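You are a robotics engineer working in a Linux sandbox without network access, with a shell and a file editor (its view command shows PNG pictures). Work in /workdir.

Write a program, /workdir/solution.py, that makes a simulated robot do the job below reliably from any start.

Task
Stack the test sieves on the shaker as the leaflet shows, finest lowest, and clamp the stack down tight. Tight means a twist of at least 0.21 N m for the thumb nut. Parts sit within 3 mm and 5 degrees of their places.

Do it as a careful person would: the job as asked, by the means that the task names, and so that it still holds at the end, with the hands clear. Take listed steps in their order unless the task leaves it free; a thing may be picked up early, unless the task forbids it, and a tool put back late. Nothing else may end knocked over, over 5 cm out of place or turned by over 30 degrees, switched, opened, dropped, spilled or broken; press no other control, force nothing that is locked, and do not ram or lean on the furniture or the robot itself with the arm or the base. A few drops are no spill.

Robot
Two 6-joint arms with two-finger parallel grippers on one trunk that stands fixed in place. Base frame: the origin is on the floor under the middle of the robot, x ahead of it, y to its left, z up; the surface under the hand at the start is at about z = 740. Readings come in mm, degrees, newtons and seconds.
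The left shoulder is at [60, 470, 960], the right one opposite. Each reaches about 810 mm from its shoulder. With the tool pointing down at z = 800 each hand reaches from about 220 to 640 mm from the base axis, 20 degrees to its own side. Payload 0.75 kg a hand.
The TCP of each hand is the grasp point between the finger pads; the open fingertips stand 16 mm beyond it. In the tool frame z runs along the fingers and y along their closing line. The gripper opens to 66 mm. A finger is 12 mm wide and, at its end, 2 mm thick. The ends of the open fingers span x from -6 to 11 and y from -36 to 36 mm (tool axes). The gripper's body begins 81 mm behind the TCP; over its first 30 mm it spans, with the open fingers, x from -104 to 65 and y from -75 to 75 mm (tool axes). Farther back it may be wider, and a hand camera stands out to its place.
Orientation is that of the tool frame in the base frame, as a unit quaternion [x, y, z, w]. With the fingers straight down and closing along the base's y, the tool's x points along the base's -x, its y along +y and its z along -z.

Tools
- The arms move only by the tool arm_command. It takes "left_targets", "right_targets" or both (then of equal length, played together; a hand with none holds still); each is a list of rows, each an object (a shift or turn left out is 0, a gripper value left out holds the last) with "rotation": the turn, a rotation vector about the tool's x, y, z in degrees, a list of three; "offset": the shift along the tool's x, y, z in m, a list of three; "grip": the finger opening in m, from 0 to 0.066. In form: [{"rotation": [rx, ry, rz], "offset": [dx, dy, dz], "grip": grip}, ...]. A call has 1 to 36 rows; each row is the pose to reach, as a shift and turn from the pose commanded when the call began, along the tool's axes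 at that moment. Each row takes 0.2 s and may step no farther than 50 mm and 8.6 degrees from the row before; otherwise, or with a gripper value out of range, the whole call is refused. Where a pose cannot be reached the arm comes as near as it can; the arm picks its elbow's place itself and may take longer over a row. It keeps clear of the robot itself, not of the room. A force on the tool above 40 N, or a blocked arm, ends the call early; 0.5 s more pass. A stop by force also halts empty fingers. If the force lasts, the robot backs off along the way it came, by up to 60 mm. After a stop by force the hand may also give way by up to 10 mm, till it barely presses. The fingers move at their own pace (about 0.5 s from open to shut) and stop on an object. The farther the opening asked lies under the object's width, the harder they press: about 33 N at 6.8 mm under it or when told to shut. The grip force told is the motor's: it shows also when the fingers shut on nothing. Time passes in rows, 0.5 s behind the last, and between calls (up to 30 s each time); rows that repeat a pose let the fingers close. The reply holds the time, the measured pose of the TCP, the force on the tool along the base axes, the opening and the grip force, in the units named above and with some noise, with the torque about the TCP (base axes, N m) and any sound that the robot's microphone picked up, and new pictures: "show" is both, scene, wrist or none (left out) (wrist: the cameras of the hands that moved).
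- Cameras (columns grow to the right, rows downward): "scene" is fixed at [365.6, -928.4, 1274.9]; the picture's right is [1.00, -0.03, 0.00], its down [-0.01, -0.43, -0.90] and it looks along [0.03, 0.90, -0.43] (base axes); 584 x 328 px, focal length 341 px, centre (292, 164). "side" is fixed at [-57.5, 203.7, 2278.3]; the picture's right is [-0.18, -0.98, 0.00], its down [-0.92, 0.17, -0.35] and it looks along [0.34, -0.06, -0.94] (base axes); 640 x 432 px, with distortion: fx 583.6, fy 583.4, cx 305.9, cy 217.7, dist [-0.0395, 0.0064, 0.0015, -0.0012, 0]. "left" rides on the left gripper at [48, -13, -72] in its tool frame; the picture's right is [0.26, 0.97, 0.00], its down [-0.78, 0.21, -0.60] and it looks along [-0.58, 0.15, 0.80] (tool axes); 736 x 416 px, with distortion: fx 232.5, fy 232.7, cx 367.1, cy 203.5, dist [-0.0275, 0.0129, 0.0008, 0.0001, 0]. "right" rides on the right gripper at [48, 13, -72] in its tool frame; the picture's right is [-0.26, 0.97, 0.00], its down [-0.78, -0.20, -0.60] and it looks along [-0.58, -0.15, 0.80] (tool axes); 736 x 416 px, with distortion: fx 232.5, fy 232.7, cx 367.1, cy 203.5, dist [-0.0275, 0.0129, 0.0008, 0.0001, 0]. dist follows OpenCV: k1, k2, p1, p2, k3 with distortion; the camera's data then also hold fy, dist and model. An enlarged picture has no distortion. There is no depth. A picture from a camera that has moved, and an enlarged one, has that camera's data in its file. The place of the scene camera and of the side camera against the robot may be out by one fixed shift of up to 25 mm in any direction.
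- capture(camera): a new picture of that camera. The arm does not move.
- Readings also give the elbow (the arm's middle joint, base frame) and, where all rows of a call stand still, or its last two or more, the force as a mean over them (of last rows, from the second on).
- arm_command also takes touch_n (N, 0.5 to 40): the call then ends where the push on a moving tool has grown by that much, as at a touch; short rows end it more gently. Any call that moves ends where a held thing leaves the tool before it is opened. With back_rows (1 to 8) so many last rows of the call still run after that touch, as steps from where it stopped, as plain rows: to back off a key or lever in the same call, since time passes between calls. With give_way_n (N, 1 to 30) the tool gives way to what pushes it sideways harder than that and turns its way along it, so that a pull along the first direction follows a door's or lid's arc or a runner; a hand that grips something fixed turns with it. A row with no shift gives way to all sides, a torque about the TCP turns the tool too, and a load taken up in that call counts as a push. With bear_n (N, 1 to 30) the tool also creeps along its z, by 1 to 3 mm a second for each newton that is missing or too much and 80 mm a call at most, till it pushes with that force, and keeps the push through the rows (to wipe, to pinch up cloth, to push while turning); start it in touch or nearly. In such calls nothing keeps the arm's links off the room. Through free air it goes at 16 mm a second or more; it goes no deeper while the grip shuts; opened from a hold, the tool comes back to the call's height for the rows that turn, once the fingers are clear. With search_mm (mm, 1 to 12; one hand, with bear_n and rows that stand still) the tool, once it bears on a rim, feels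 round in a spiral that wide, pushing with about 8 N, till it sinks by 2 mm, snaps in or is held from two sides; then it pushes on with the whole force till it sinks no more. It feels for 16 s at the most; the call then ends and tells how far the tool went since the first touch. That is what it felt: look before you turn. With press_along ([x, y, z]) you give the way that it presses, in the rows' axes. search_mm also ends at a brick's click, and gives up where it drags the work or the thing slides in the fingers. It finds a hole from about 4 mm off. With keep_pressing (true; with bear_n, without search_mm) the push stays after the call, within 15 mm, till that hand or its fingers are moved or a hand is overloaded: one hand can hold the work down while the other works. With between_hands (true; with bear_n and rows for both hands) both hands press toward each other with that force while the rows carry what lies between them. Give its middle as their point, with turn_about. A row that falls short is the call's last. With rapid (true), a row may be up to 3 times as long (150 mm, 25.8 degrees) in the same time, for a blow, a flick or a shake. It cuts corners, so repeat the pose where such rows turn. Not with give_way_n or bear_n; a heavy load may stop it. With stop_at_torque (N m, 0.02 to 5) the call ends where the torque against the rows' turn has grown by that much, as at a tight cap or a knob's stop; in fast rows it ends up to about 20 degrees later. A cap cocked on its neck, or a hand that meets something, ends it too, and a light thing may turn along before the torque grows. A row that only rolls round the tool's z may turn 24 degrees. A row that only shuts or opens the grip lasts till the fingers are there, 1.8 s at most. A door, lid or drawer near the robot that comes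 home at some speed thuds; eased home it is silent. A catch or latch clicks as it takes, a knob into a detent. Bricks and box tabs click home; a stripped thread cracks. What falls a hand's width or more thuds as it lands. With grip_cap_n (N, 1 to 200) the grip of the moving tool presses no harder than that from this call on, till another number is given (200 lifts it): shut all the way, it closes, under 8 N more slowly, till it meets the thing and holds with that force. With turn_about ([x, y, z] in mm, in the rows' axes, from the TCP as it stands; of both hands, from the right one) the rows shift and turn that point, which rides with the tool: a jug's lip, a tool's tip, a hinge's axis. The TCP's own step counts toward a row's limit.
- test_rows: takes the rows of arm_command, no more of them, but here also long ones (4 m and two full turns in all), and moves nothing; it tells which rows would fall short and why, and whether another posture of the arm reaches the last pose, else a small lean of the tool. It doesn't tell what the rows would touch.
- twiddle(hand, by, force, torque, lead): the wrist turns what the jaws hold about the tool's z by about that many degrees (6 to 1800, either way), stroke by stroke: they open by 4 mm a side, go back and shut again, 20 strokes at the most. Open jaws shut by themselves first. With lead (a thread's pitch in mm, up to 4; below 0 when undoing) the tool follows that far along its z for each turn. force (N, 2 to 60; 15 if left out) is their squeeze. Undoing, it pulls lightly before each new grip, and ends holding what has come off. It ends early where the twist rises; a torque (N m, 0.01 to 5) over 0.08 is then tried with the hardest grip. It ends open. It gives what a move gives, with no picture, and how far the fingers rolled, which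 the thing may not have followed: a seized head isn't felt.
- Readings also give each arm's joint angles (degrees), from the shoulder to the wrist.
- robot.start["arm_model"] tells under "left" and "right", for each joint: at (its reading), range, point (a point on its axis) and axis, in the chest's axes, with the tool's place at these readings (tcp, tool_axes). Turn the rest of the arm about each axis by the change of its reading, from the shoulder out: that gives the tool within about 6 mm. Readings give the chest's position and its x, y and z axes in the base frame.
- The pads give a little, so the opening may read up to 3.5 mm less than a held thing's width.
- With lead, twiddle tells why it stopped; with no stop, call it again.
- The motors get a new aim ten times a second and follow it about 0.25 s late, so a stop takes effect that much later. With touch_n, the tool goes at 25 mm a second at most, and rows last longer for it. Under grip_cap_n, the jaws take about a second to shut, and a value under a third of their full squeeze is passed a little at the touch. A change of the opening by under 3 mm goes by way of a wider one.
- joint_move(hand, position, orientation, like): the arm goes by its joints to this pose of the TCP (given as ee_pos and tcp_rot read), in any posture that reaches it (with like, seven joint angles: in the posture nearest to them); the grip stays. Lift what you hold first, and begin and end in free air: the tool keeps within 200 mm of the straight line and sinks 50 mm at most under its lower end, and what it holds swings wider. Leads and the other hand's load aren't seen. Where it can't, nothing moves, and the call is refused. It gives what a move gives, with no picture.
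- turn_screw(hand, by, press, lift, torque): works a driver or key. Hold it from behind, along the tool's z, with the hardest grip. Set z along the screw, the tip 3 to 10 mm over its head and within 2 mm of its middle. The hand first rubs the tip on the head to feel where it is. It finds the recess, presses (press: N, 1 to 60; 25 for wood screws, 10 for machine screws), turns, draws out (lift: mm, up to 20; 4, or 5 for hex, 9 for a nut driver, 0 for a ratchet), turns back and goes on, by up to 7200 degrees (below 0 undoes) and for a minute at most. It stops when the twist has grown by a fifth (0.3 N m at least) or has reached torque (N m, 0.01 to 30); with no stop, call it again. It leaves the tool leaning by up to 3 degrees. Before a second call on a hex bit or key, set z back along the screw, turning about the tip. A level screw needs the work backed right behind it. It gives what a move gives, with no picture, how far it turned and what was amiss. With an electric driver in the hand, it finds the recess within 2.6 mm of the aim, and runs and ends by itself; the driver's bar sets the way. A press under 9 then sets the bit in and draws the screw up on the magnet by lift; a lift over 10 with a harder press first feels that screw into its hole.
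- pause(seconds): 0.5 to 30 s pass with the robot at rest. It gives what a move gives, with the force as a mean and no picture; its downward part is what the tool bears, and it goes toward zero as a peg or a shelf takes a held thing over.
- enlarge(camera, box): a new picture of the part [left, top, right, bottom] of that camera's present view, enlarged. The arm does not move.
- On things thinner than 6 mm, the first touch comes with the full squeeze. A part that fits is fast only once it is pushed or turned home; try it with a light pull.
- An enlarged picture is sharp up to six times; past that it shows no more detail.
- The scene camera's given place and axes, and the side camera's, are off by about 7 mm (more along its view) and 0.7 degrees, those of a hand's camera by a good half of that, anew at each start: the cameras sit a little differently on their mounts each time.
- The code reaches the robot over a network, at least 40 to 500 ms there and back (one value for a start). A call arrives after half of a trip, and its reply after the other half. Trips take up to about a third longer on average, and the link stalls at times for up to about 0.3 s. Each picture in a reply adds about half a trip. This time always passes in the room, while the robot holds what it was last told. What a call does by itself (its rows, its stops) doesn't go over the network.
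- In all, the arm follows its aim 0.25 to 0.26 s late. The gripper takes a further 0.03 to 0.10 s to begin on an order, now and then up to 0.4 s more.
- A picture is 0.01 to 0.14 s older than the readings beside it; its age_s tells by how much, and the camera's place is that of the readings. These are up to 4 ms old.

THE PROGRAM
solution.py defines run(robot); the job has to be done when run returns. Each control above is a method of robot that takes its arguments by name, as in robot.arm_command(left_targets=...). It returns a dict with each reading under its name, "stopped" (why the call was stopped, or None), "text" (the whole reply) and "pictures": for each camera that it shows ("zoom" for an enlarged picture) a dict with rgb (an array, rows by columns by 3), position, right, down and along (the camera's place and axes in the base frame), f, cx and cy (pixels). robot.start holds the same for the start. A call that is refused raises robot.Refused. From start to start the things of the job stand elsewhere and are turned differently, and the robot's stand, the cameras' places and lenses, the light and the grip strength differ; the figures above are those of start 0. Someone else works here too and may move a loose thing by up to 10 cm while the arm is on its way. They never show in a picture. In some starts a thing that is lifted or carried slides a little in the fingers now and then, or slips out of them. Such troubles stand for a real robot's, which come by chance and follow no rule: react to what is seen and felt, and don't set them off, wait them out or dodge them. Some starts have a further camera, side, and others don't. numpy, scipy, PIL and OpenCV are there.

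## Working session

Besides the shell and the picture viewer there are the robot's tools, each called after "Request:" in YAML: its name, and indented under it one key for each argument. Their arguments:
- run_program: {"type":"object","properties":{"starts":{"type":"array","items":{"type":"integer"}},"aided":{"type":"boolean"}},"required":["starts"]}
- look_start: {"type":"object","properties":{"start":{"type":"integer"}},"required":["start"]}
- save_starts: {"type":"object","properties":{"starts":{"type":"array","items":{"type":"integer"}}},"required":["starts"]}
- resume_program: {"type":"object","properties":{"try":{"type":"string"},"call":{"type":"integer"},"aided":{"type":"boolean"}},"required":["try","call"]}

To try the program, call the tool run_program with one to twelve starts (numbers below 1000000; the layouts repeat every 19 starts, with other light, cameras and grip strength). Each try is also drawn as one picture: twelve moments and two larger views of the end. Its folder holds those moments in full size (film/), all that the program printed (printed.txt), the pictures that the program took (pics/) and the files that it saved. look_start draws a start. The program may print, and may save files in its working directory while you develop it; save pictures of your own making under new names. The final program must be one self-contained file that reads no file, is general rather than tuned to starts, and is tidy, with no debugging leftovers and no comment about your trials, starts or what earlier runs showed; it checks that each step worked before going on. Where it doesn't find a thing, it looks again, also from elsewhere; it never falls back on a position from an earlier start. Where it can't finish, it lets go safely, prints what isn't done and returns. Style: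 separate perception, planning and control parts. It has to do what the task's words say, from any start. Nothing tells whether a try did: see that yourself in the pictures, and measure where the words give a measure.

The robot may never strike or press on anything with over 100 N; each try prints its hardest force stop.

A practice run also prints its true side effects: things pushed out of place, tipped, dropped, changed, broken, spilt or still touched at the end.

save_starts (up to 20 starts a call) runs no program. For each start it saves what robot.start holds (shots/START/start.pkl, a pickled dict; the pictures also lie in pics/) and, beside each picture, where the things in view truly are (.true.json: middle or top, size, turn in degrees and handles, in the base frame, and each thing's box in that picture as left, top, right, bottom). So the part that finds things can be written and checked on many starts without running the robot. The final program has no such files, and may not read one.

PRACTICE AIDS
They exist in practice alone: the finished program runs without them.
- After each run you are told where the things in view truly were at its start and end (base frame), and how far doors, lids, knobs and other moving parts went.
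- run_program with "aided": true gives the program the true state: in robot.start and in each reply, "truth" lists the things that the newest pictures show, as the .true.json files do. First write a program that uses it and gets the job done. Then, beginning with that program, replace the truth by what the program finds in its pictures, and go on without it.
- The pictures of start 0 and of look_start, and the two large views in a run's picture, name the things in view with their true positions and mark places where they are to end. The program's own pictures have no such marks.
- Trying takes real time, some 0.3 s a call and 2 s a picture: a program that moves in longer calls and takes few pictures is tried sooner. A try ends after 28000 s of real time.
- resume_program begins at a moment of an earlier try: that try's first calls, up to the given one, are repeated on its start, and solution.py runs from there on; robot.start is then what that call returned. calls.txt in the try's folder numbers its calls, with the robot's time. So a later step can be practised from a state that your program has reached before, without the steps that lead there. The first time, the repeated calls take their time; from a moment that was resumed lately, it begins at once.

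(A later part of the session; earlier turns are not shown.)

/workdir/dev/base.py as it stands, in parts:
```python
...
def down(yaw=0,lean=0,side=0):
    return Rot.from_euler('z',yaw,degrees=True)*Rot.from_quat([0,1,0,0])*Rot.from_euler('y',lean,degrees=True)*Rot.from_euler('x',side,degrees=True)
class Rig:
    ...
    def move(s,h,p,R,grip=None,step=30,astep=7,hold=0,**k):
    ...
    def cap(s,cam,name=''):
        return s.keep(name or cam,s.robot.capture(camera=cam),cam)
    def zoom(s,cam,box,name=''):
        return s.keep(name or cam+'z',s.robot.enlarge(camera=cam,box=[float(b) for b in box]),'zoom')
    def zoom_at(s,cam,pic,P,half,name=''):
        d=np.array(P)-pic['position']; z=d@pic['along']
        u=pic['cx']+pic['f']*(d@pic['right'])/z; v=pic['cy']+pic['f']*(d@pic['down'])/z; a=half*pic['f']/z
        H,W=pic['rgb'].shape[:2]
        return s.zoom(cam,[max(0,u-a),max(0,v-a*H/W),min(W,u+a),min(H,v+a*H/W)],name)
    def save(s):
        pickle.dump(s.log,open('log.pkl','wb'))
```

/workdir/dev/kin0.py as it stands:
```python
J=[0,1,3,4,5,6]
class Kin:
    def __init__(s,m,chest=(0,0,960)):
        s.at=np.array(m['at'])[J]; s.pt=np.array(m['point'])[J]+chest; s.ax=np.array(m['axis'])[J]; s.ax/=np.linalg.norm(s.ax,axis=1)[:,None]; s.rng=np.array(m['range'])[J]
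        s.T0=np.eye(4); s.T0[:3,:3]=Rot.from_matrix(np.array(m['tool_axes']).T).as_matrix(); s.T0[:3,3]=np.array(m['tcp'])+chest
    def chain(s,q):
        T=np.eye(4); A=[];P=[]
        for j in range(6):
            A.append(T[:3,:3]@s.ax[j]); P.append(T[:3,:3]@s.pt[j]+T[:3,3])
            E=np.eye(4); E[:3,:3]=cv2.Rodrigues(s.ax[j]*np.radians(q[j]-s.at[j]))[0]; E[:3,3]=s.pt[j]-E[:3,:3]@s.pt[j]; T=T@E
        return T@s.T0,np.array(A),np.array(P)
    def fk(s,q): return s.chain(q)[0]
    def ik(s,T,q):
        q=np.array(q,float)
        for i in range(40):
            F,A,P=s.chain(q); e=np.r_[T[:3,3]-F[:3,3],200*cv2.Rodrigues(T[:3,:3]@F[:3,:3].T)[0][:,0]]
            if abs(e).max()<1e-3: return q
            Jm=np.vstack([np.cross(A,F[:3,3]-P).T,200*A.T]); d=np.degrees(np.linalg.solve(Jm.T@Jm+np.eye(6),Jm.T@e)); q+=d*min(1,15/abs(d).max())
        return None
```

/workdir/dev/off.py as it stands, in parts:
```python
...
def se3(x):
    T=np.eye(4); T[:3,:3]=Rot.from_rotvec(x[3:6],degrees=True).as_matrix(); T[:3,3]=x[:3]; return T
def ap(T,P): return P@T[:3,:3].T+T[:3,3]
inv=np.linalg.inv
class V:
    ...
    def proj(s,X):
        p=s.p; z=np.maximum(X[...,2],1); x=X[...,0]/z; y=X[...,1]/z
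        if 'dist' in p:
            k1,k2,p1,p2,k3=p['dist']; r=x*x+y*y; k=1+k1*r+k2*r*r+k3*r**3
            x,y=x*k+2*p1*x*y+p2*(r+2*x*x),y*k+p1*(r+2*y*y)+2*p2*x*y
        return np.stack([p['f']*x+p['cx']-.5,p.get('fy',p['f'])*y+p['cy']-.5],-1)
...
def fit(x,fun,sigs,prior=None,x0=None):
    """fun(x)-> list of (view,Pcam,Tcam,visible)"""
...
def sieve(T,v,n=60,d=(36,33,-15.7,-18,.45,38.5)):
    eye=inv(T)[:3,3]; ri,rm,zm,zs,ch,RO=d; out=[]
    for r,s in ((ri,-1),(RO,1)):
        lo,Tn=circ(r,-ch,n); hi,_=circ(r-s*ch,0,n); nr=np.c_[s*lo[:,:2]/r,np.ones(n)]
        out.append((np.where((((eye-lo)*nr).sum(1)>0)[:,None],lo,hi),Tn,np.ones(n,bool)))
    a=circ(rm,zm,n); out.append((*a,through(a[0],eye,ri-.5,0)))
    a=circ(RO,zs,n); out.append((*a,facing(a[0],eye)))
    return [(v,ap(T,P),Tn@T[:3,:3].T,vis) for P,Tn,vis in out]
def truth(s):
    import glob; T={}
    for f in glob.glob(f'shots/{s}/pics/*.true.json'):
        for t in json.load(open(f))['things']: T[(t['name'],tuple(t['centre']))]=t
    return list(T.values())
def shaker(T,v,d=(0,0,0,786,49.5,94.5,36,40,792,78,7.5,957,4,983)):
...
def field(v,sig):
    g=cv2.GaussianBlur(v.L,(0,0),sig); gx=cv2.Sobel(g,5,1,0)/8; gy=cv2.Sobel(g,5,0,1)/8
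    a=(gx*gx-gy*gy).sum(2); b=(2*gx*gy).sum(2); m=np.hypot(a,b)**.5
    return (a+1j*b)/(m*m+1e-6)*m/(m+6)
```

```bash
cd /workdir; cat > tmp/f1.py <<'E'
import sys; sys.path.insert(0,'dev')
from off import *
exec(open('dev/kin0.py').read())
d=sys.argv[1]; s=int(d.split('start')[1])
M=pickle.load(open(d+'/moves.pkl','rb')); S=pickle.load(open(f'shots/{s}/start.pkl','rb')); K={h:Kin(S['arm_model'][h]) for h in('left','right')}
qp=None
for h,n,T,q,r in M:
    qm=np.array(r[h+'_joint angles'])[J]; F=K[h].fk(qm)
    if h=='left' and n in sys.argv[2:]: print(n[0],T[:3,3],'p-c',np.array(r[h+'_ee_pos'])-T[:3,3],'fk',(F[:3,3]-r[h+'_ee_pos']).round(1),'qm-qc',(qm-q).round(1),'dq',np.sign((q-qp).round(2)).astype(int) if qp is not None else '',r[h+'_wrist_force'])
    qp=q
E
python3 tmp/f1.py $(ls -d runs/*start0 | tail -1) view; python3 tmp/f1.py $(ls -d runs/*start0 | tail -1) step pause | awk 'NR<=32 || NR>64 && NR%2==0 || NR>96'
```

```text
v [ 300.  160. 1060.] p-c [ 2.9 -2.  -3.7] fk [0.  0.1 0. ] qm-qc [-0.1  1.2 -0.8 -0.   0.4 -0.4] dq [ 1  1 -1  0  1  1] [6.0, -7.8, 4.0]
v [ 300.  160. 1060.] p-c [ 2.2 -0.7 -3.1] fk [-0.3  0.1 -0.1] qm-qc [-0.   0.6 -0.2 -0.2 -0.   0. ] dq [-1 -1  1  1 -1  1] [2.8, -4.2, 0.2]
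v [ 300.  160. 1060.] p-c [ 1.4 -0.8 -3. ] fk [-0.1 -0.3  0.5] qm-qc [-0.1  0.5 -0.1  0.  -0.1  0.2] dq [ 1  0  0 -1  1 -1] [3.9, -3.3, 0.2]
v [ 400.  330. 1050.] p-c [ 0.5  0.2 -1.6] fk [-0.1 -0.3  0.4] qm-qc [-0.2  0.3 -0.2  0.3  0.2 -0.1] dq [-1 -1  1 -1 -1 -1] [4.0, -2.2, 2.9]
v [ 400.  330. 1050.] p-c [ 0.4 -0.5 -1.9] fk [-0.1 -0.4  0.2] qm-qc [-0.2  0.3 -0.1  0.5  0.   0.1] dq [ 0 -1  1 -1 -1 -1] [0.3, -0.2, -0.8]
v [400. 330. 900.] p-c [ 0.3 -1.3  4. ] fk [-0.2  0.1 -0.2] qm-qc [-0.1 -0.4 -0.3  0.5  0.4 -1.1] dq [ 0  1  1  0 -1  1] [0.1, -0.2, 2.9]
v [400. 330. 900.] p-c [ 0.  -0.9  1.2] fk [ 0.4 -0.3  0.4] qm-qc [-0.1 -0.2 -0.1  0.5 -0.1 -0.3] dq [ 0  1 -1  1  1  1] [1.4, 0.5, 1.6]
v [400. 330. 900.] p-c [-0.5 -1.2  1.1] fk [ 0.2 -0.3 -0.1] qm-qc [-0.1 -0.1 -0.1  0.6  0.1 -0.9] dq [-1  0  0  1 -1  1] [-4.0, 1.9, 0.4]
v [450. 330. 900.] p-c [-0.5 -4.  -4.6] fk [-0.2 -0.1 -0.1] qm-qc [ 0.5  0.9 -0.5  0.4  0.3  0.7] dq [ 1 -1  1 -1 -1 -1] [5.7, -3.9, -2.0]
v [450. 330. 900.] p-c [-3.8 -3.7  0.1] fk [ 0.2 -0.   0.5] qm-qc [ 0.3 -0.2  0.5  0.8  0.2  0.1] dq [-1  1 -1  1  1 -1] [-7.6, 0.4, -0.5]
v [450. 330. 900.] p-c [-1.6 -0.1 -0.4] fk [-0.  -0.1  0.4] qm-qc [-0.2 -0.4  0.4  0.7 -0.4 -0.6] dq [ 1  1 -1 -1  1  1] [-7.2, 4.2, 0.4]
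v [400. 330. 900.] p-c [ 0.5 -3.2 -3.8] fk [ 0.  -0.2 -0.2] qm-qc [ 0.2  0.8 -0.3  0.5 -0.3 -0.1] dq [-1 -1  1  1  1 -1] [7.6, -2.9, -2.4]
v [560. 380. 920.] p-c [-1.7 -3.3 -1.5] fk [ 0.1 -0.4  0.4] qm-qc [ 0.2  0.4 -0.4  0.6  0.7  0.2] dq [-1  1 -1 -1  1 -1] [-11.7, 2.6, -1.5]
v [ 560.  380. 1050.] p-c [-0.1 -1.6 -7.4] fk [ 0.1  0.  -0.1] qm-qc [-0.1  0.5  0.6  0.7 -0.2  0.3] dq [ 0  1 -1  0  1 -1] [-11.9, 0.9, -4.8]
v [ 400.  250. 1050.] p-c [ 1.1  0.5 -2. ] fk [0.3 0.3 0.2] qm-qc [-0.5  0.5 -0.3  0.6  0.4 -0.8] dq [ 1 -1  1  1 -1  1] [7.3, -4.1, 2.4]
v [ 450.  100. 1050.] p-c [-0.6  3.5 -1.8] fk [-0.1 -0.1 -0.3] qm-qc [-0.4 -0.2  0.5  0.4  0.4 -0.4] dq [ 1  1 -1 -1 -1  1] [-6.6, 6.9, -2.9]
v [ 450.  100. 1050.] p-c [-0.9  2.  -0.6] fk [-0.1 -0.2 -0.4] qm-qc [-0.1 -0.4  0.6  0.3 -0.3 -0.4] dq [ 1 -1  1 -1 -1  1] [-5.3, 8.0, -2.6]
v [ 450.  100. 1050.] p-c [-2.   1.1 -0.7] fk [-0.3 -0.2  0.9] qm-qc [-0.  -0.3  0.4  0.2  0.3 -0. ] dq [-1  1 -1  1  1 -1] [-8.5, 4.1, -2.4]
v [ 450.  100. 1050.] p-c [ 1.9 -0.3 -7.9] fk [0.5 0.1 0.4] qm-qc [-0.4  1.  -0.2  0.9  0.2 -0.9] dq [ 1 -1  1 -1 -1  1] [6.8, -5.8, -0.4]
v [ 330.  100. 1050.] p-c [1.1 2.2 0.4] fk [ 0.   0.  -0.3] qm-qc [-0.2 -0.2  0.3 -0.2 -0.  -0.3] dq [ 1  1 -1 -1  1  1] [-6.1, 9.0, -4.6]
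v [330. 100. 900.] p-c [ 2.4 -1.9  6.9] fk [-0.1 -0.5  0.3] qm-qc [-0.1 -0.3 -0.9  0.2  0.6 -0.3] dq [ 1  1  1 -1 -1  1] [0.8, -0.2, 2.4]
v [330. 100. 900.] p-c [-1.6  0.9  0.9] fk [0.1 0.  0.5] qm-qc [ 0.1 -0.4  0.3 -0.1  0.1  0.4] dq [-1  1 -1  1  1 -1] [-6.4, 8.1, -0.9]
v [330. 100. 900.] p-c [-0.5  0.1  1.2] fk [-0.6 -0.2  0.2] qm-qc [ 0.1 -0.1 -0.2 -0.   0.5 -0.5] dq [-1  0 -1  1 -1  1] [-2.6, 3.5, 0.1]
v [ 300.  160. 1060.] p-c [-1.2 -1.8 -7.6] fk [-0.3  0.   0.3] qm-qc [0.3 0.9 0.3 0.2 0.  0.3] dq [-1 -1 -1 -1  1 -1] [-0.2, -1.0, -4.0]
s [371. 100. 900.] p-c [-2.3 -0.8  1. ] fk [ 0.2  0.3 -0.2] qm-qc [ 0.1 -0.1 -0.1  0.2  0.4  0.1] dq [-1  1 -1  0  1 -1] [-6.5, 7.2, -0.1]
s [372. 100. 900.] p-c [-2.9 -0.4  1. ] fk [ 0.1 -0.5  0.3] qm-qc [ 0.2 -0.2  0.1  0.2  0.3  0.2] dq [-1  1 -1  0  1 -1] [-6.5, 7.9, -1.2]
s [373. 100. 900.] p-c [-2.  -0.4  1.1] fk [ 0.2 -0.3  0.5] qm-qc [ 0.1 -0.1 -0.1  0.2  0.4  0.1] dq [-1  1 -1  0  1 -1] [-7.2, 8.1, -0.1]
s [374. 100. 900.] p-c [-2.1 -1.2  1.2] fk [ 0.6  0.3 -0.1] qm-qc [ 0.1  0.1 -0.3  0.2  0.5  0.2] dq [-1  1 -1  0  1 -1] [-7.3, 8.3, -0.5]
s [375. 100. 900.] p-c [-2.7 -1.   1.2] fk [ 0.2  0.1 -0.1] qm-qc [ 0.2 -0.1 -0.1  0.2  0.4  0.1] dq [-1  1 -1  0  1 -1] [-6.4, 4.6, 0.1]
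s [376. 100. 900.] p-c [-3.1 -0.6  1.1] fk [ 0.3  0.2 -0. ] qm-qc [ 0.2 -0.2  0.1  0.2  0.3  0.1] dq [-1  1 -1  0  1 -1] [-6.6, 6.9, -0.8]
s [377. 100. 900.] p-c [-2.8 -0.4  1.2] fk [-0.   0.1  0. ] qm-qc [ 0.2 -0.2  0.1  0.2  0.3  0.1] dq [-1  1 -1  0  1 -1] [-7.3, 7.6, -0.7]
s [378. 100. 900.] p-c [-2.5 -1.1  1.5] fk [0.4 0.1 0.5] qm-qc [ 0.2 -0.1 -0.2  0.2  0.5  0.2] dq [-1  1 -1  0  1 -1] [-7.4, 7.7, -0.6]
s [377. 100. 900.] p-c [-1.2 -1.2  1.5] fk [ 0.3 -0.   0.5] qm-qc [ 0.1 -0.  -0.4  0.2  0.4  0. ] dq [ 1 -1  1  0 -1  1] [-2.3, 1.6, 0.6]
s [376. 100. 900.] p-c [ 0.  -1.3  1.4] fk [0.1 0.1 0.6] qm-qc [-0.   0.1 -0.6  0.2  0.5 -0.1] dq [ 1 -1  1  0 -1  1] [-0.5, 0.3, 1.1]
s [375. 100. 900.] p-c [ 1.3 -1.2  1.3] fk [ 0.  -0.3  0.7] qm-qc [-0.1  0.2 -0.8  0.2  0.5 -0.2] dq [ 1 -1  1  0 -1  1] [2.4, -1.8, 1.4]
s [374. 100. 900.] p-c [ 2.2 -1.1  1. ] fk [ 0.  -0.3  0.5] qm-qc [-0.2  0.4 -0.9  0.2  0.5 -0.2] dq [ 1 -1  1  0 -1  1] [2.8, -4.5, 1.5]
s [373. 100. 900.] p-c [ 2.5 -0.5 -0.1] fk [-0.   0.   0.1] qm-qc [-0.3  0.5 -0.8  0.2  0.5 -0.3] dq [ 1 -1  1  0 -1  1] [4.5, -3.2, 1.4]
s [372. 100. 900.] p-c [ 3.1  0.  -0.9] fk [ 0.3 -0.4  0.4] qm-qc [-0.4  0.6 -0.9  0.2  0.5 -0.3] dq [ 1 -1  1  0 -1  1] [4.1, -3.6, 0.9]
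s [371. 100. 900.] p-c [ 2.6  0.  -2.4] fk [ 0.4 -0.   0.4] qm-qc [-0.4  0.7 -0.9  0.2  0.5 -0.3] dq [ 1 -1  1  0 -1  1] [5.3, -5.0, 1.1]
s [370. 100. 900.] p-c [ 3.2 -0.6 -2.4] fk [0.1 0.  0.4] qm-qc [-0.3  0.9 -1.1  0.2  0.6 -0.4] dq [ 1 -1  1  0 -1  1] [4.9, -3.6, 1.5]
s [369. 100. 900.] p-c [ 2.3 -0.1 -4.2] fk [0.5 0.  0.2] qm-qc [-0.3  1.  -0.9  0.2  0.4 -0.4] dq [ 1 -1  1  0 -1  1] [6.1, -5.8, 0.2]
s [368. 100. 900.] p-c [ 2.9 -0.6 -4.1] fk [-0.1  0.4 -0.4] qm-qc [-0.3  1.1 -1.   0.2  0.5 -0.4] dq [ 1 -1  1  0 -1  1] [6.2, -5.6, -0.7]
s [367. 100. 900.] p-c [ 3.   0.5 -5.7] fk [ 0.   0.2 -0.2] qm-qc [-0.4  1.2 -0.9  0.2  0.5 -0.4] dq [ 1 -1  1  0 -1  1] [7.7, -7.9, -0.2]
s [366. 100. 900.] p-c [ 2.8  0.  -5.8] fk [ 0.  -0.5  0.7] qm-qc [-0.3  1.2 -1.1  0.2  0.6 -0.4] dq [ 1 -1  1  0 -1  1] [7.8, -7.6, -0.5]
s [365. 100. 900.] p-c [ 2.1 -0.1 -7. ] fk [ 0.5 -0.3  0.4] qm-qc [-0.3  1.4 -1.   0.2  0.5 -0.3] dq [ 1 -1  1  0 -1  1] [8.4, -9.4, -1.1]
s [364. 100. 900.] p-c [ 2.7 -0.3 -6.9] fk [-0.1 -0.2 -0.2] qm-qc [-0.3  1.5 -1.1  0.2  0.6 -0.3] dq [ 1 -1  1  0 -1  1] [7.8, -8.8, -0.3]
s [363. 100. 900.] p-c [ 3.3 -0.5 -6.7] fk [-0.6 -0.2 -0. ] qm-qc [-0.3  1.5 -1.2  0.2  0.6 -0.4] dq [ 1 -1  1  0 -1  1] [7.8, -8.4, -0.7]
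s [362. 100. 900.] p-c [ 3.   0.5 -7. ] fk [ 0.  -0.3 -0. ] qm-qc [-0.4  1.4 -1.   0.2  0.5 -0.3] dq [ 1 -1  1  0 -1  1] [8.6, -8.5, -1.5]
s [363. 100. 900.] p-c [ 1.7  0.4 -6.9] fk [ 0.3 -0.2 -0.1] qm-qc [-0.3  1.3 -0.8  0.2  0.4 -0.3] dq [-1  1 -1  0  1 -1] [7.8, -7.8, -1.4]
s [364. 100. 900.] p-c [ 0.7  0.3 -6.8] fk [ 0.1  0.1 -0.2] qm-qc [-0.2  1.2 -0.6  0.2  0.5 -0.2] dq [-1  1 -1  0  1 -1] [4.3, -5.4, -2.5]
s [365. 100. 900.] p-c [-0.3  0.3 -6.7] fk [ 0.1  0.1 -0.3] qm-qc [-0.1  1.1 -0.4  0.2  0.4 -0.1] dq [-1  1 -1  0  1 -1] [3.5, -5.5, -2.2]
s [366. 100. 900.] p-c [-1.3  0.3 -6.6] fk [ 0.1  0.1 -0.4] qm-qc [-0.   0.9 -0.2  0.2  0.3  0. ] dq [-1  1 -1  0  1 -1] [0.1, -1.6, -1.7]
s [367. 100. 900.] p-c [-2.2  0.5 -6.5] fk [-0.2  0.2 -0.5] qm-qc [0.1 0.8 0.  0.2 0.3 0.1] dq [-1  1 -1  0  1 -1] [-2.2, 2.4, -2.3]
s [368. 100. 900.] p-c [-3.1  0.5 -6.3] fk [-0.  -0.2 -0.2] qm-qc [0.2 0.7 0.1 0.2 0.2 0.2] dq [-1  1 -1  0  1 -1] [-2.0, 2.5, -2.8]
s [369. 100. 900.] p-c [-3.2  0.6 -5.7] fk [-0.1  0.1 -0.3] qm-qc [0.2 0.6 0.2 0.2 0.2 0.1] dq [-1  1 -1  0  1 -1] [-2.8, 2.9, -2.4]
s [370. 100. 900.] p-c [-3.1  0.  -4.2] fk [-0.5 -0.2 -0.3] qm-qc [0.3 0.5 0.1 0.2 0.3 0.2] dq [-1  1 -1  0  1 -1] [-5.1, 4.7, -1.4]
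s [370. 100. 902.] p-c [-1.4 -2.  -6.5] fk [ 0.  -0.3  0.2] qm-qc [ 0.3  1.1 -0.6  0.1  0.2  0.2] dq [ 0 -1 -1  0  1  0] [3.9, -6.2, -2.1]
s [370. 100. 904.] p-c [-2.1 -1.  -8.1] fk [ 0.2  0.5 -0.2] qm-qc [ 0.2  1.2 -0.4  0.1  0.4  0.2] dq [ 0 -1 -1  0  1  0] [0.3, -1.4, -3.4]
s [370. 100. 906.] p-c [ -2.    0.5 -10. ] fk [ 0.5 -0.   0.2] qm-qc [ 0.1  1.3 -0.3  0.1  0.4 -0. ] dq [ 0 -1 -1  0  1  0] [1.2, -2.3, -3.5]
s [370. 100. 908.] p-c [ -1.9   0.5 -11.1] fk [-0.   0.4  0.2] qm-qc [ 0.1  1.3 -0.1  0.1  0.3 -0. ] dq [ 0 -1 -1  0  1  0] [0.3, -0.8, -3.9]
s [370. 100. 906.] p-c [-1.4  0.  -8.7] fk [-0.1  0.4 -0.2] qm-qc [ 0.1  1.2 -0.3  0.1  0.4 -0. ] dq [ 0  1  1  0 -1  0] [2.4, -4.0, -2.4]
s [370. 100. 904.] p-c [-0.7 -0.6 -6.6] fk [-0.1  0.2 -0.3] qm-qc [ 0.1  1.1 -0.5  0.1  0.4 -0. ] dq [ 0  1  1  0 -1  0] [5.2, -7.8, -0.8]
s [370. 100. 902.] p-c [-0.7 -0.6 -4.4] fk [-0.1  0.2 -0.5] qm-qc [ 0.1  1.  -0.7  0.1  0.7 -0. ] dq [ 0  1  1  0 -1  0] [3.1, -3.4, -2.4]
s [370. 100. 900.] p-c [ 0.  -1.3 -2.6] fk [ 0.2 -0.3  0.5] qm-qc [ 0.1  0.8 -0.9  0.1  0.7 -0. ] dq [ 0  1  1  0 -1  0] [6.0, -7.0, 0.2]
s [370. 100. 898.] p-c [ 0.9 -2.1 -0.5] fk [-0.2 -0.1 -0.1] qm-qc [ 0.1  0.6 -0.9  0.1  0.6 -0. ] dq [ 0  1  1  0 -1  0] [3.8, -5.0, 0.5]
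s [370. 100. 896.] p-c [ 0.4 -1.8 -0.3] fk [ 0.  -0.1  0.2] qm-qc [ 0.1  0.5 -0.8  0.1  0.6 -0. ] dq [ 0  1  1  0 -1  0] [3.2, -4.3, 1.6]
s [370. 100. 894.] p-c [ 0.3 -1.8  0.7] fk [-0.2  0.3 -0.3] qm-qc [ 0.1  0.4 -0.7  0.1  0.6 -0. ] dq [ 0  1  1  0 -1  0] [0.7, -1.6, 0.9]
s [370. 100. 892.] p-c [ 0.5 -1.7  1.3] fk [ 0.  -0.3  0.1] qm-qc [ 0.1  0.2 -0.7  0.1  0.4 -0. ] dq [ 0  1  1  0 -1  0] [3.5, -3.9, 1.5]
s [370. 100. 894.] p-c [-0.1 -0.8 -1.2] fk [-0.1 -0.3  0.1] qm-qc [ 0.1  0.4 -0.4  0.1  0.3 -0. ] dq [ 0 -1 -1  0  1  0] [-0.4, -0.3, -0.4]
s [370. 100. 896.] p-c [-0.7  0.1 -3.3] fk [-0.2 -0.4  0.2] qm-qc [ 0.1  0.5 -0.2  0.1  0.3 -0. ] dq [ 0 -1 -1  0  1  0] [-0.7, 1.1, -1.3]
s [370. 100. 898.] p-c [-1.1  0.6 -4.9] fk [-0.1 -0.5  0.3] qm-qc [ 0.1  0.6 -0.1  0.1  0.3 -0. ] dq [ 0 -1 -1  0  1  0] [-3.5, 4.2, -2.4]
s [370. 100. 900.] p-c [-1.6  1.  -6.3] fk [-0.3 -0.1 -0.3] qm-qc [ 0.1  0.8  0.   0.1  0.3 -0. ] dq [ 0 -1 -1  0  1  0] [-1.2, 1.4, -2.0]
p [370. 100. 900.] p-c [-1.5  0.8 -5.6] fk [-0.  -0.4  0.4] qm-qc [ 0.1  0.7 -0.1  0.1  0.3 -0. ] dq [0 0 0 0 0 0] [-0.7, 0.0, -1.9]
p [370. 100. 900.] p-c [-1.2  0.5 -5. ] fk [0.7 0.1 0.3] qm-qc [-0.   0.7 -0.2  0.1  0.3 -0. ] dq [0 0 0 0 0 0] [-1.3, 0.4, -1.3]
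p [370. 100. 900.] p-c [-1.   0.3 -4.5] fk [ 0.5  0.3 -0.2] qm-qc [-0.   0.7 -0.2  0.1  0.3 -0. ] dq [0 0 0 0 0 0] [-1.1, 1.0, -1.1]
```

```bash
cd /workdir; cat > tmp/c1.py <<'E'
import sys; sys.path.insert(0,'dev')
from off import *
exec(open('dev/kin0.py').read())
d=sys.argv[1]; s=int(d.split('start')[1])
L=pickle.load(open(d+'/log.pkl','rb')); S=pickle.load(open(f'shots/{s}/start.pkl','rb')); K={h:Kin(S['arm_model'][h]) for h in('left','right')}
sh=pickle.load(open('tmp/shakers.pkl','rb'))[s]; TR=[t['centre'] for t in truth(s) if t['name']=='test sieve']
Tsh=se3([round(sh[0],-1),round(sh[1],-1),-2,0,0,0])
def scene(v,T,Tsh,TR):
    o=shaker(T@Tsh,v)
    for c in TR: o+=sieve(T@se3([c[0],c[1],764,0,0,0]),v,30)
    out=[]
    for _,P,Tn,vis in o:
        u=v.proj(P).round().astype(int); ins=(u[:,0]>=0)&(u[:,0]<v.W)&(u[:,1]>=0)&(u[:,1]<v.H)&(P[:,2]>30)&(abs(P[:,0])<2*P[:,2])&(abs(P[:,1])<1.2*P[:,2])
        out.append((v,P,Tn,vis&ins&v.free[u[:,1].clip(0,v.H-1),u[:,0].clip(0,v.W-1)]))
    return [(v,*[np.concatenate([a[k] for a in out]) for k in(1,2,3)])]
R=[]
for h in K:
    Ps=[p for p in L if p['name']==h]; med=np.percentile([p['rgb'].max(2) for p in Ps],90,axis=0); free=cv2.erode((med>70).astype(np.uint8),np.ones((7,7)))>0
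    last=np.zeros(6)
    for p in Ps:
        v=V(p); v.free=free; tcp=np.array(p['read'][h+'_ee_pos']); c=se3([*tcp,0,0,0])
        Tof=lambda x: inv(c@se3(x)@inv(c)@v.T)
        x=last.copy(); cands=[]
        E=field(v,2.0); _,P,Tn,vis=scene(v,Tof(x),Tsh,TR)[0]; P,Tn=P[vis][::2],Tn[vis][::2]; dd=v.proj(P+Tn)-v.proj(P); n=dd[:,1]-1j*dd[:,0]; n=(n/abs(n))**2
        W=ap(inv(Tof(x)),P); g=np.stack(np.meshgrid(*[np.arange(-7,7.1,.7)]*3),-1).reshape(-1,3); sc=[]
        Rm=Rot.from_rotvec(g,degrees=True).as_matrix(); Ti=inv(v.T)
        u=v.proj(ap(Ti,np.einsum('nj,kji->kni',W-tcp-x[:3],Rm)+tcp)).round().astype(int)
        sc=(E[u[...,1].clip(0,v.H-1),u[...,0].clip(0,v.W-1)]*n.conj()).real.mean(1)
        for k in np.argsort(-sc)[:3]:
            cands.append(fit(np.r_[x[:3],g[k]],lambda x:scene(v,Tof(x),Tsh,TR),[4,3,3,2,2,1.5,1.5,1,1,1],prior=[20]*6))
        x,q,rms,sd=max(cands,key=lambda c:c[1])
        if q>.7: last=x
        R.append((h,p,x,q,sd,free)); print(h[0],tcp.round(),x.round(1),round(q,2),round(rms,2),sd.max().round(2))
pickle.dump(R,open(f'tmp/cal{s}.pkl','wb'))
E
python3 tmp/c1.py runs/005_start0 > tmp/o0 & python3 tmp/c1.py runs/005_start16 > tmp/o16; wait; paste tmp/o0 tmp/o16 | sed 's/  */ /g'
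```

```text
l [ 303. 158. 1056.] [ 3.9 -9.4 4.4 0.4 -5.5 0.6] 0.79 0.44 1.09	l [ 298. 157. 1057.] [ 0.2 -7.1 2.3 -0.2 -3.2 1.4] 0.89 0.37 1.26
l [ 302. 159. 1057.] [ 1.6 -9.6 -4.7 0.8 -5.9 0.7] 0.93 0.32 1.6	l [ 298. 157. 1057.] [-2.6 -7. 0.3 0.1 -4.3 1.2] 0.91 0.38 1.22
l [ 301. 159. 1057.] [ 0.5 -13.5 -3.4 1. -6.4 0.9] 0.92 0.37 0.77	l [ 298. 159. 1058.] [-1.8 -4.7 2.4 -0.1 -3.1 1.5] 0.9 0.39 0.75
l [ 400. 330. 1048.] [ 2.8 -4.9 -2.9 4. -5.2 0.6] 0.86 0.37 0.71	l [ 398. 328. 1049.] [-1.2 -1.3 2.3 1.8 -2.7 1.4] 0.83 0.36 0.7
l [ 400. 330. 1048.] [ 1.6 -5.9 -0.2 3.9 -5.5 0.4] 0.92 0.41 1.05	l [ 399. 328. 1049.] [ 2.3 2.8 2.4 1.9 -2.3 1.3] 0.95 0.37 1.14
l [400. 329. 904.] [ 1.3 -6.7 -2.9 3.2 -4.9 -1.7] 0.83 0.39 0.38	l [399. 328. 903.] [-1.3 0.5 1.4 1.3 -2.2 0. ] 0.88 0.42 0.42
l [400. 329. 901.] [ 4.1 -6.1 -3.5 3.6 -4.8 -1.7] 0.82 0.32 1.03	l [397. 328. 900.] [-3.3 0. 1.1 0.1 -3.8 -0.2] 0.75 0.35 0.52
l [400. 329. 901.] [ 4.3 -4.8 -1.6 3.7 -4.1 -1.7] 0.87 0.26 1.77	l [398. 328. 900.] [ 2.8 0.4 6.5 -0.1 -3.2 0.5] 0.85 0.39 2.34
l [450. 326. 895.] [ 1.7 -12.2 3.4 0.7 -4.3 -4. ] 0.75 0.34 1.01	l [448. 324. 896.] [-4.4 -9.2 3.7 -0.1 -2.7 -1.1] 0.76 0.33 0.45
l [446. 326. 900.] [-1.4 -9.5 2.6 6.3 0.3 -0.4] 0.65 0.47 0.46	l [445. 325. 898.] [-3.3 -2.1 -3.1 2.6 -0.5 0.4] 0.86 0.38 0.66
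l [448. 330. 900.] [ 5.4 -14.7 7.1 4.6 -4.8 -1. ] 0.83 0.36 2.11	l [447. 331. 899.] [-6.2 -5.2 4.5 1.2 -3.1 -3.2] 0.75 0.34 15.4
l [400. 327. 896.] [ 6.1 -15.3 8.3 8.3 -1.8 -0.4] 0.71 0.44 0.97	l [400. 324. 894.] [-5.7 -4.6 3.9 3.1 -5.4 0. ] 0.72 0.4 0.54
l [558. 377. 918.] [-0.5 -8. -0.2 5.1 -4.3 -0.3] 0.82 0.42 0.57	l [557. 377. 917.] [-1.9 -2.3 1.5 2.3 -2. 0.9] 0.84 0.41 0.54
l [ 560. 378. 1043.] [-1. -5.3 -4.3 4.8 -4.2 1.8] 0.93 0.38 0.8	l [ 558. 378. 1045.] [-2.3 -2.3 1.1 2.4 -2. 2.1] 0.88 0.39 0.81
l [ 401. 250. 1048.] [-0.1 -7.8 -0.9 2.5 -5.2 0.4] 0.86 0.35 1.07	l [ 403. 250. 1046.] [-1.1 -4.4 4.7 0.8 -1.9 1.1] 0.92 0.41 0.66
l [ 449. 104. 1048.] [ -3.8 -13.9 2.8 1.1 -5. 0.5] 0.9 0.33 1.56	l [ 449. 102. 1050.] [-6. -4.4 2.1 -0.5 -2.3 1. ] 0.92 0.35 1.1
l [ 449. 102. 1049.] [ -6.3 -22.7 6. -0.1 -5.9 -0.9] 0.66 0.32 10.95	l [ 450. 102. 1051.] [-5.2 -8.1 -0.2 -3.4 -1.4 1. ] 0.79 0.39 1.45
l [ 448. 101. 1049.] [ -6.3 -10.4 -3.5 3.1 -3.9 1.6] 0.94 0.38 2.33	l [ 445. 101. 1049.] [-5.4 0.6 -4.2 0.9 -1.2 1.6] 0.94 0.39 1.32
l [ 452. 100. 1042.] [ -7.8 -18.3 7.2 0.9 -4.3 -0.7] 0.99 0.36 7.47	l [ 452. 101. 1044.] [-8.6 -6.2 5.6 -0.4 -1.8 0.1] 0.97 0.39 2.93
l [ 331. 102. 1050.] [ 1.5 -8.6 4.5 -0.3 -5.6 0.9] 0.78 0.44 0.91	l [ 331. 102. 1051.] [-0.3 -7.1 1.9 -0.3 -3.1 1.6] 0.86 0.36 1.31
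l [332. 98. 907.] [ -0.2 -14.6 4.7 -1. -4.7 -2.2] 0.77 0.47 0.34	l [334. 101. 907.] [-3.1 -9.1 3.9 -1.1 -2.4 -0.1] 0.78 0.32 0.47
l [328. 101. 901.] [ -1.5 -15.3 0.5 1. -5.7 -1.3] 0.92 0.46 0.45	l [326. 100. 901.] [-3. -4.3 0.7 -0.4 -2.7 0.5] 0.91 0.4 0.59
l [330. 100. 901.] [ 0.7 -11.3 -4.4 0.5 -5.2 -1.2] 0.9 0.34 0.34	l [328. 98. 901.] [-1.3 -8.2 0.5 0. -3.7 0.2] 0.87 0.36 0.41
l [ 299. 158. 1052.] [ 2.9 -12.1 -3.5 1.1 -6. 0.8] 0.87 0.37 0.92	l [ 295. 157. 1053.] [ 0. -7.2 1.6 -0.2 -3.2 1.5] 0.86 0.37 1.22
r [ 298. -165. 1059.] [ 3.9 -1.6 -5. 1.3 0.9 2.8] 0.89 0.41 1.11	r [ 298. -164. 1060.] [-3.3 -0.6 4.7 3.1 4.1 1.7] 0.93 0.42 0.9
r [ 299. -162. 1060.] [ 17.2 -23.8 0.9 4.9 3.9 3. ] 0.89 0.38 5.11	r [ 299. -162. 1060.] [-2.8 -2. 6.8 3.4 4.1 1.7] 0.93 0.4 1.52
r [ 299. -162. 1060.] [ 2.5 2.6 -5.7 1.3 0.8 2.7] 0.9 0.39 0.71	r [ 300. -162. 1061.] [-4.9 -1.6 4. 3.1 3.9 1.7] 0.9 0.4 0.78
r [ 398. -332. 1049.] [ 2.7 3.3 -7. 1. 0.1 2.6] 0.9 0.38 1.09	r [ 399. -332. 1050.] [-1.8 0.6 3.4 4.6 2.2 1.5] 0.89 0.38 0.87
r [ 399. -332. 1049.] [-1.3 5.4 -7.2 1. 0.1 2.7] 0.92 0.36 1.38	r [ 399. -331. 1050.] [-0.6 1.5 2.8 4.3 2.3 1.4] 0.91 0.38 0.99
r [ 401. -330. 904.] [ 0.7 5.6 -7.9 0.9 0.1 2.4] 0.83 0.37 0.58	r [ 404. -330. 906.] [-1.1 0.4 2.6 3.9 1.9 -0.6] 0.85 0.37 0.45
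r [ 400. -329. 901.] [ 6.1 2.3 -3.9 0.3 0.9 2.4] 0.7 0.43 1.52	r [ 400. -330. 901.] [-2.2 -1.2 1.3 4.9 1.3 -0.7] 0.74 0.32 0.88
r [ 399. -329. 900.] [ 1.6 -1. -3.7 1.5 1.1 1.2] 0.73 0.37 2.67	r [ 399. -329. 901.] [-2.7 2.1 3.2 3.4 0.9 -0.6] 0.77 0.27 2.28
r [ 448. -326. 896.] [ 9.8 -1.6 -2. -0.6 0.6 2.8] 0.75 0.36 2.19	r [ 448. -326. 895.] [ 0.6 -2.6 0.8 1. 1.3 -0.9] 0.68 0.42 1.36
r [ 446. -326. 899.] [ 2.5 7.3 -3.8 0.6 -1.3 2. ] 0.86 0.35 0.39	r [ 444. -327. 900.] [ 6.4 -1.5 7.9 4.2 -0.2 -0.8] 0.81 0.37 0.41
r [ 447. -331. 899.] [ 2.9 5.9 -2.7 0.3 1.1 0.2] 0.85 0.37 17.38	r [ 447. -332. 898.] [ 4.1 -3.1 3.9 6.8 6.2 -0.9] 0.57 0.41 1.99
r [ 401. -328. 894.] [ 6.3 3. -2. -0.5 1.2 2.9] 0.78 0.34 1.52	r [ 401. -327. 895.] [ 7.7 -0.6 6.8 5.6 4.1 -0.2] 0.7 0.42 1.12
r [ 556. -378. 916.] [ 1.3 4.9 -8.6 0.9 -0.2 2.6] 0.86 0.39 1.01	r [ 557. -376. 917.] [-1.2 -1.8 1.4 4.6 1.2 0.5] 0.9 0.39 0.52
r [ 557. -379. 1048.] [-0.5 3.4 -6.7 0.8 -0.4 2.8] 0.93 0.37 1.33	r [ 558. -380. 1046.] [-1.1 -2.6 1.9 4.6 1.1 2.6] 0.92 0.37 0.77
r [ 402. -251. 1047.] [ 5.8 4.6 -2.7 0.3 -0.2 2.4] 0.87 0.4 0.93	r [ 402. -251. 1046.] [-1.1 0.1 5.4 3.5 2.1 0.9] 0.85 0.41 1.02
r [ 448. -105. 1048.] [ 5.9 1.3 -7.3 0.9 -0.7 2.5] 0.87 0.37 1.75	r [ 448. -106. 1048.] [-2. -6.7 -0.5 3. 2.1 1.1] 0.94 0.37 0.64
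r [ 450. -103. 1050.] [ 6. -2.3 -4.5 -0.4 -0.1 2. ] 0.73 0.27 1.68	r [ 450. -102. 1052.] [ 3.3 -6.5 -4.5 0.6 4.1 0.8] 0.96 0.41 4.56
r [ 447. -102. 1049.] [ 2.9 4.8 -3. 1.3 -1.6 1.8] 0.86 0.35 1.54	r [ 447. -102. 1048.] [ 2.3 -7.4 7.9 4. 0.8 0.6] 0.89 0.35 1.58
r [ 451. -100. 1043.] [ 7.2 1.7 -6. 0.6 -1.3 2. ] 0.88 0.36 2.64	r [ 452. -100. 1044.] [ 1.7 -9.5 -1. 2.6 1.6 0.1] 0.92 0.35 1.14
r [ 332. -104. 1049.] [ 4.3 -1.8 -4.5 1.4 1. 2.9] 0.9 0.4 0.95	r [ 332. -102. 1050.] [-2.3 -2.3 4.4 3. 4.1 2. ] 0.94 0.39 0.78
r [ 331. -100. 905.] [ 5.7 -1. -2.5 0.8 1.4 2.7] 0.84 0.41 0.39	r [ 333. -100. 905.] [-2.3 -2.8 2.1 2. 3.9 -0.4] 0.79 0.35 0.32
r [ 327. -101. 901.] [ 0.2 6.6 -5.6 1.2 0.7 2.4] 0.84 0.41 0.42	r [ 326. -100. 900.] [-2.7 -1.1 3.6 2.7 3.8 -0.2] 0.87 0.43 0.46
r [329. -99. 901.] [-0.9 -2. -4.8 1.3 0.8 2.6] 0.82 0.32 0.97	r [328. -99. 900.] [-2.4 -2.1 3.6 2.8 3.7 0.1] 0.82 0.37 0.58
r [ 297. -159. 1054.] [ 3.4 -2.1 -5.2 1.4 0.9 2.8] 0.91 0.41 1.08	r [ 299. -159. 1051.] [-3.3 -0.9 4. 3.2 4.1 1.6] 0.93 0.41 0.92
```

```bash
cd /workdir; sed -i 's/^    return x,(w0\[ok\]>0.2).mean(),\(.*\),np.sqrt(np.diag(np.linalg.inv(H)))/    fit.H=H; return x,(w0[ok]>0.2).mean(),\1,np.sqrt(np.diag(np.linalg.inv(H)))/' dev/off.py; sed -i 's/        R.append((h,p,x,q,sd,free))/        fit(x,lambda x:scene(v,Tof(x),Tsh,TR),[1],prior=[20]*6); R.append((h,p,x,q,fit.H,free))/' tmp/c1.py
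python3 tmp/c1.py runs/005_start0 > tmp/o0 & python3 tmp/c1.py runs/005_start16 > tmp/o16; wait
cat > tmp/c2.py <<'E'
import sys; sys.path.insert(0,'dev')
from off import *
exec(open('dev/kin0.py').read())
for s in (0,16):
  R=pickle.load(open(f'tmp/cal{s}.pkl','rb')); S=pickle.load(open(f'shots/{s}/start.pkl','rb'))
  for h in('left','right'):
    K=Kin(S['arm_model'][h]); D=[]
    for hh,p,x,q,H,_ in R:
        if hh!=h or q<.78: continue
        v=V(p); qq=np.array(p['read'][h+'_joint angles'])[J]; F,A,P=K.chain(qq); tcp=F[:3,3]
        Jq=np.vstack([np.radians(np.cross(A,tcp-P)).T,A.T]); Rc=v.T[:3,:3]
        Jc=np.block([[Rc,np.radians(np.cross(Rc.T,tcp-v.T[:3,3])).T],[np.zeros((3,3)),Rc]])
        ms=[((P[1]+P[2])/2,.8,1),((P[2]+P[4])/2,.9,2),(ap(F,np.array([-15,0,-120])),.9,5)]
        tau=np.array([sum(A[j]@np.cross(c-P[j],[0,0,-9.81*m])/1000 for c,m,k in ms if k>=j) for j in range(6)])
        C=inv(H)+np.diag([.6,.6,.6,.08,.08,.08])**2; W=np.linalg.cholesky(inv(C)).T
        D.append(dict(x=x,W=W,Jq=Jq,Jc=Jc,tau=tau,q=qq,C=C,tcp=tcp))
    terms=dict(off=(lambda d:d['Jq'],[3]*6),cam=(lambda d:d['Jc'],[4]*3+[.4]*3),base=(lambda d:np.eye(6)[:,:3],[10]*3),
      comp=(lambda d:(d['Jq']*d['tau'])[:,1:5],[1,1,2,2]),lash=(lambda d:(d['Jq']*np.tanh(d['tau']/.05))[:,3:],[1]*3),
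      scale=(lambda d:d['Jq']*(d['q']-K.at)/100,[2]*6),tilt=(lambda d:np.vstack([np.radians(np.cross(np.eye(3),d['tcp']-[60,470 if h=='left' else -470,960])).T,np.eye(3)])[:,:2],[1]*2))
    print(s,h,len(D))
    for use in (['off','cam'],['off','cam','base'],['off','cam','base','comp'],['off','cam','base','lash'],['off','cam','base','scale'],['off','cam','base','comp','lash'],['off','cam','base','comp','lash','scale','tilt']):
        As=[np.hstack([terms[k][0](d) for k in use]) for d in D]; pr=np.concatenate([terms[k][1] for k in use]).astype(float); w=np.ones(len(D))
        for it in range(6):
            A=np.vstack([wi*d['W']@a for d,a,wi in zip(D,As,w)]+[np.diag(1/pr)]); b=np.concatenate([wi*d['W']@d['x'] for d,wi in zip(D,w)]+[0*pr]); th=np.linalg.lstsq(A,b)[0]
            e=np.array([d['x']-a@th for d,a in zip(D,As)]); chi=np.array([np.linalg.norm(d['W']@r) for d,r in zip(D,e)]); w=1/np.sqrt(1+(chi/5)**2)
        i=0; t=''
        for k in use: n=len(terms[k][1]); t+=f' {k}{th[i:i+n].round(1)}'; i+=n
        print('  chi',np.median(chi).round(1),'res',(np.median(abs(e),0)*1.48).round(2),t if len(use) in(3,5) else use[2:])
E
python3 tmp/c2.py | sed 's/  */ /g'
```

```text
0 left 18
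 chi 5.1 res [2.48 2.64 1.98 0.3 0.39 0.15] []
 chi 2.5 res [0.8 0.82 1.9 0.23 0.25 0.13] off[ 1.8 0.4 -0.6 -5.2 -2.9 2.4] cam[-2.1 1.9 1.2 0.1 0.3 0.2] base[-11.8 -4. -2.4]
 chi 2.5 res [0.79 0.79 1.83 0.23 0.2 0.13] ['base', 'comp']
 chi 2.5 res [0.76 0.96 1.96 0.19 0.21 0.16] ['base', 'lash']
 chi 2.5 res [0.79 0.92 1.98 0.25 0.19 0.12] ['base', 'scale']
 chi 2.5 res [0.81 0.93 1.91 0.21 0.19 0.15] off[ 1.8 0.2 -0. -5.2 -2.9 2.5] cam[-2.2 2.1 0.3 0.2 0.4 0.2] base[-11.1 -4.3 -3.7] comp[ 0. -0.1 -0.1 0.1] lash[-0.1 -0.1 -0.9]
 chi 2.2 res [0.66 1.31 2.27 0.18 0.11 0.13] ['base', 'comp', 'lash', 'scale', 'tilt']
0 right 20
 chi 3.8 res [0.95 1.31 2.28 0.21 0.33 0.12] []
 chi 3.4 res [1.44 1.34 2.24 0.21 0.32 0.16] off[-0.3 -0.2 -0.1 1. -0.4 -3. ] cam[-1.2 0.8 8.1 0.3 0.2 0.1] base[-2.3 -1.4 -2.1]
 chi 3.4 res [1.5 1.02 2.16 0.23 0.23 0.14] ['base', 'comp']
 chi 3.2 res [1.35 1.38 2.24 0.23 0.27 0.14] ['base', 'lash']
 chi 3.1 res [1.44 1.39 1.94 0.25 0.19 0.14] ['base', 'scale']
 chi 3.2 res [1.42 1.05 2.06 0.24 0.21 0.14] off[-0.2 -0.3 0.4 1. -0.2 -2.9] cam[-1. 1.7 6.2 0.2 0.2 0.1] base[-0.9 -0.9 -4.5] comp[-0. -0.1 -0.2 -0.3] lash[ 0.1 -0. -0.9]
 chi 1.7 res [0.54 0.73 1.18 0.1 0.13 0.07] ['base', 'comp', 'lash', 'scale', 'tilt']
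16 left 19
 chi 3.8 res [1.31 1.09 1.89 0.22 0.24 0.13] []
 chi 2.7 res [1.27 1.37 1.07 0.17 0.21 0.08] off[ 1.1 0.2 0.1 -2.8 -2.1 2.4] cam[-1.1 0.8 -4.3 -0. -0.3 -0.2] base[-6. -0.9 -0.6]
 chi 2.6 res [1.23 1.58 1.13 0.18 0.22 0.07] ['base', 'comp']
 chi 2.6 res [1.25 1.38 1.08 0.16 0.2 0.08] ['base', 'lash']
 chi 2.2 res [1.57 1.17 1.2 0.2 0.21 0.08] ['base', 'scale']
 chi 2.6 res [1.23 1.58 1.12 0.17 0.23 0.07] off[ 1.1 -0.3 0.2 -2.7 -2.1 2.4] cam[-1.1 0.5 -3.9 -0. -0.3 -0.2] base[-5.4 -1.3 -0.6] comp[0. 0. 0.1 0.1] lash[-0. -0. 0.4]
 chi 1.9 res [1.44 0.77 0.98 0.14 0.15 0.08] ['base', 'comp', 'lash', 'scale', 'tilt']
16 right 19
 chi 3.1 res [2.33 1.34 1.7 0.11 0.36 0.09] []
 chi 2.7 res [1.51 1.35 1.51 0.13 0.31 0.07] off[-1.4 0. -0.4 4.8 0.4 -2.9] cam[-0.2 0.9 -1.7 0.1 0.3 0.1] base[ 0.9 -5.2 -0.6]
 chi 2.5 res [1.36 1.19 1.56 0.14 0.27 0.07] ['base', 'comp']
 chi 2.5 res [1.48 1.26 1.67 0.14 0.24 0.07] ['base', 'lash']
 chi 2.3 res [1.47 1.3 1.56 0.11 0.3 0.07] ['base', 'scale']
 chi 2.5 res [1.57 1.13 1.55 0.18 0.27 0.06] off[-1.4 -0.5 -0.3 4.8 0.6 -2.9] cam[-0.2 1. -2.8 0.2 0.2 0.1] base[ 2.1 -4.4 -2.6] comp[ 0. 0. -0.1 -0.3] lash[-0.1 -0.1 0.6]
 chi 1.6 res [0.97 0.92 0.7 0.12 0.18 0.06] ['base', 'comp', 'lash', 'scale', 'tilt']
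```

```bash
cd /workdir; cat > dev/e4.py <<'E'
def run(robot):
    g=Rig(robot); S=robot.start['pictures']
    for h,sg in(('left',1),('right',-1)):
        for i in range(2): g.move(h,[520,330*sg,880],down(-90*sg if h=='left' else 0,0))
        for w in (66,40,16):
            g.move(h,[520,330*sg,880],down(-90*sg if h=='left' else 0,0),grip=w,hold=3)
            g.cap(h); g.zoom(h,[245,100,505,247])
    g.move('left',[300,330,1080],down())
    P=np.array([400,-330,1100.])
    for yaw in (0,90,45):
        for i in range(2): g.move('right',P,down(yaw),grip=66)
        g.zoom_at('scene',S['scene'],P+[0,0,100],250,'scene%d'%yaw)
        g.zoom_at('side',S['side'],P+[0,0,110],200,'side%d'%yaw)
    g.save()
E
cat dev/base.py dev/e4.py > solution.py
```

```text
(no output)
```

Request:
run_program:
  starts: [0]

```text
start 0: the program ran to its end; ended at 31 s after 35 calls; force stops 0; side effects: none; picture: runs/006_start0/film.png
truly, at the start (base frame, mm): catch pan middle [408.0, 396.0, 752.0], turned 129.0 degrees; test sieve middle [492.0, -106.0, 752.0], turned -23.0 degrees; test sieve middle [334.0, 263.0, 752.0], turned -137.0 degrees; test sieve middle [561.0, -237.0, 752.0], turned 145.0 degrees; test sieve middle [585.0, 254.0, 752.0], turned -15.0 degrees; test sieve middle [380.0, -232.0, 752.0], turned 4.0 degrees; test sieve middle [461.0, 272.0, 752.0], turned -30.0 degrees; test sieve middle [341.0, 77.0, 752.0], turned -62.0 degrees; sieve cover middle [550.0, 438.0, 753.0], turned 21.0 degrees; clamp yoke middle [444.0, -385.0, 747.0], turned 144.0 degrees; thumb nut middle [621.0, 72.0, 749.0], turned -150.0 degrees; thumb nut middle [302.0, -266.0, 749.0], turned -118.0 degrees
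truly, at the end (base frame, mm): catch pan middle [408.0, 396.0, 752.0], turned 129.0 degrees; test sieve middle [492.0, -106.0, 752.0], turned -23.0 degrees; test sieve middle [334.0, 263.0, 752.0], turned -137.0 degrees; test sieve middle [561.0, -237.0, 752.0], turned 145.0 degrees; test sieve middle [585.0, 254.0, 752.0], turned -15.0 degrees; test sieve middle [380.0, -232.0, 752.0], turned 4.0 degrees; test sieve middle [461.0, 272.0, 752.0], turned -30.0 degrees; test sieve middle [341.0, 77.0, 752.0], turned -62.0 degrees; sieve cover middle [550.0, 438.0, 753.0], turned 21.0 degrees; clamp yoke middle [444.0, -385.0, 747.0], turned 144.0 degrees; thumb nut middle [621.0, 72.0, 749.0], turned -150.0 degrees; thumb nut middle [302.0, -266.0, 749.0], turned -118.0 degrees
left t 3.2 err [-3.7 -1.2 -1.3] [-0.57  0.73  0.65] F [-8.8, 2.0, 0.8] w 66.0 None
left t 4.0 err [ 0.7 -0.6 -0.2] [-0.16 -0.   -0.16] F [-9.5, 1.9, 1.3] w 66.0 None
left t 5.3 err [ 1.4 -0.4 -0.2] [-0.08 -0.24 -0.16] F [-3.2, 1.9, 0.9] w 66.0 None
left t 6.9 err [ 0.7  0.6 -0.6] [ 0.24  0.08 -0.16] F [-1.7, 0.9, 0.3] w 40.1 None
left t 8.5 err [ 1.   0.4 -0.7] [ 0.16  0.   -0.16] F [3.4, -0.8, 0.3] w 15.8 None
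right t 12.1 err [-5.1  1.5 -1.9] [ 0.57  0.92 -0.46] F [-8.6, -1.9, 0.3] w 66.2 None
right t 12.9 err [-0.3  0.6 -0.5] [ 0.23 -0.23  0.11] F [-9.0, -3.6, 0.0] w 66.2 None
right t 14.2 err [0.8 0.5 0. ] [ 0.34 -0.34  0.11] F [-7.5, -2.3, -0.2] w 66.2 None
right t 15.8 err [1.7 0.  0.3] [0.   0.   0.23] F [-5.7, -2.8, 0.2] w 40.1 None
right t 17.4 err [ 1.  -0.7  0.3] [-0.34  0.23  0.34] F [-3.8, -2.0, 0.4] w 15.7 None
left t 20.8 err [-1.2  0.1 -1.7] [ 0.   -0.23 -0.34] F [3.0, -1.1, -0.4] w 15.8 None
right t 23.2 err [ 1.7 -2.3 -8. ] [-0.23  0.57 -0.23] F [1.0, -0.8, -3.6] w 65.5 None
right t 24.0 err [-1.   1.3  0.2] [-0.23  0.34 -0.23] F [0.7, -0.8, -3.5] w 65.5 None
right t 27.4 err [-0.2  2.2  3.6] [ 0.24 -0.73 -0.16] F [2.9, 1.4, -0.1] w 65.5 None
right t 28.2 err [-0.1  1.9  2.3] [ 0.24 -0.57  0.49] F [6.1, 2.6, 4.0] w 65.5 None
right t 30.4 err [-1.6 -1.   2. ] [ 0.04 -0.11  0.54] F [0.9, -0.8, 1.3] w 65.5 None
right t 31.1 err [-0.2 -0.5  0.7] [ 0.15 -0.06 -0.08] F [-2.7, -0.4, -0.6] w 65.5 None
```

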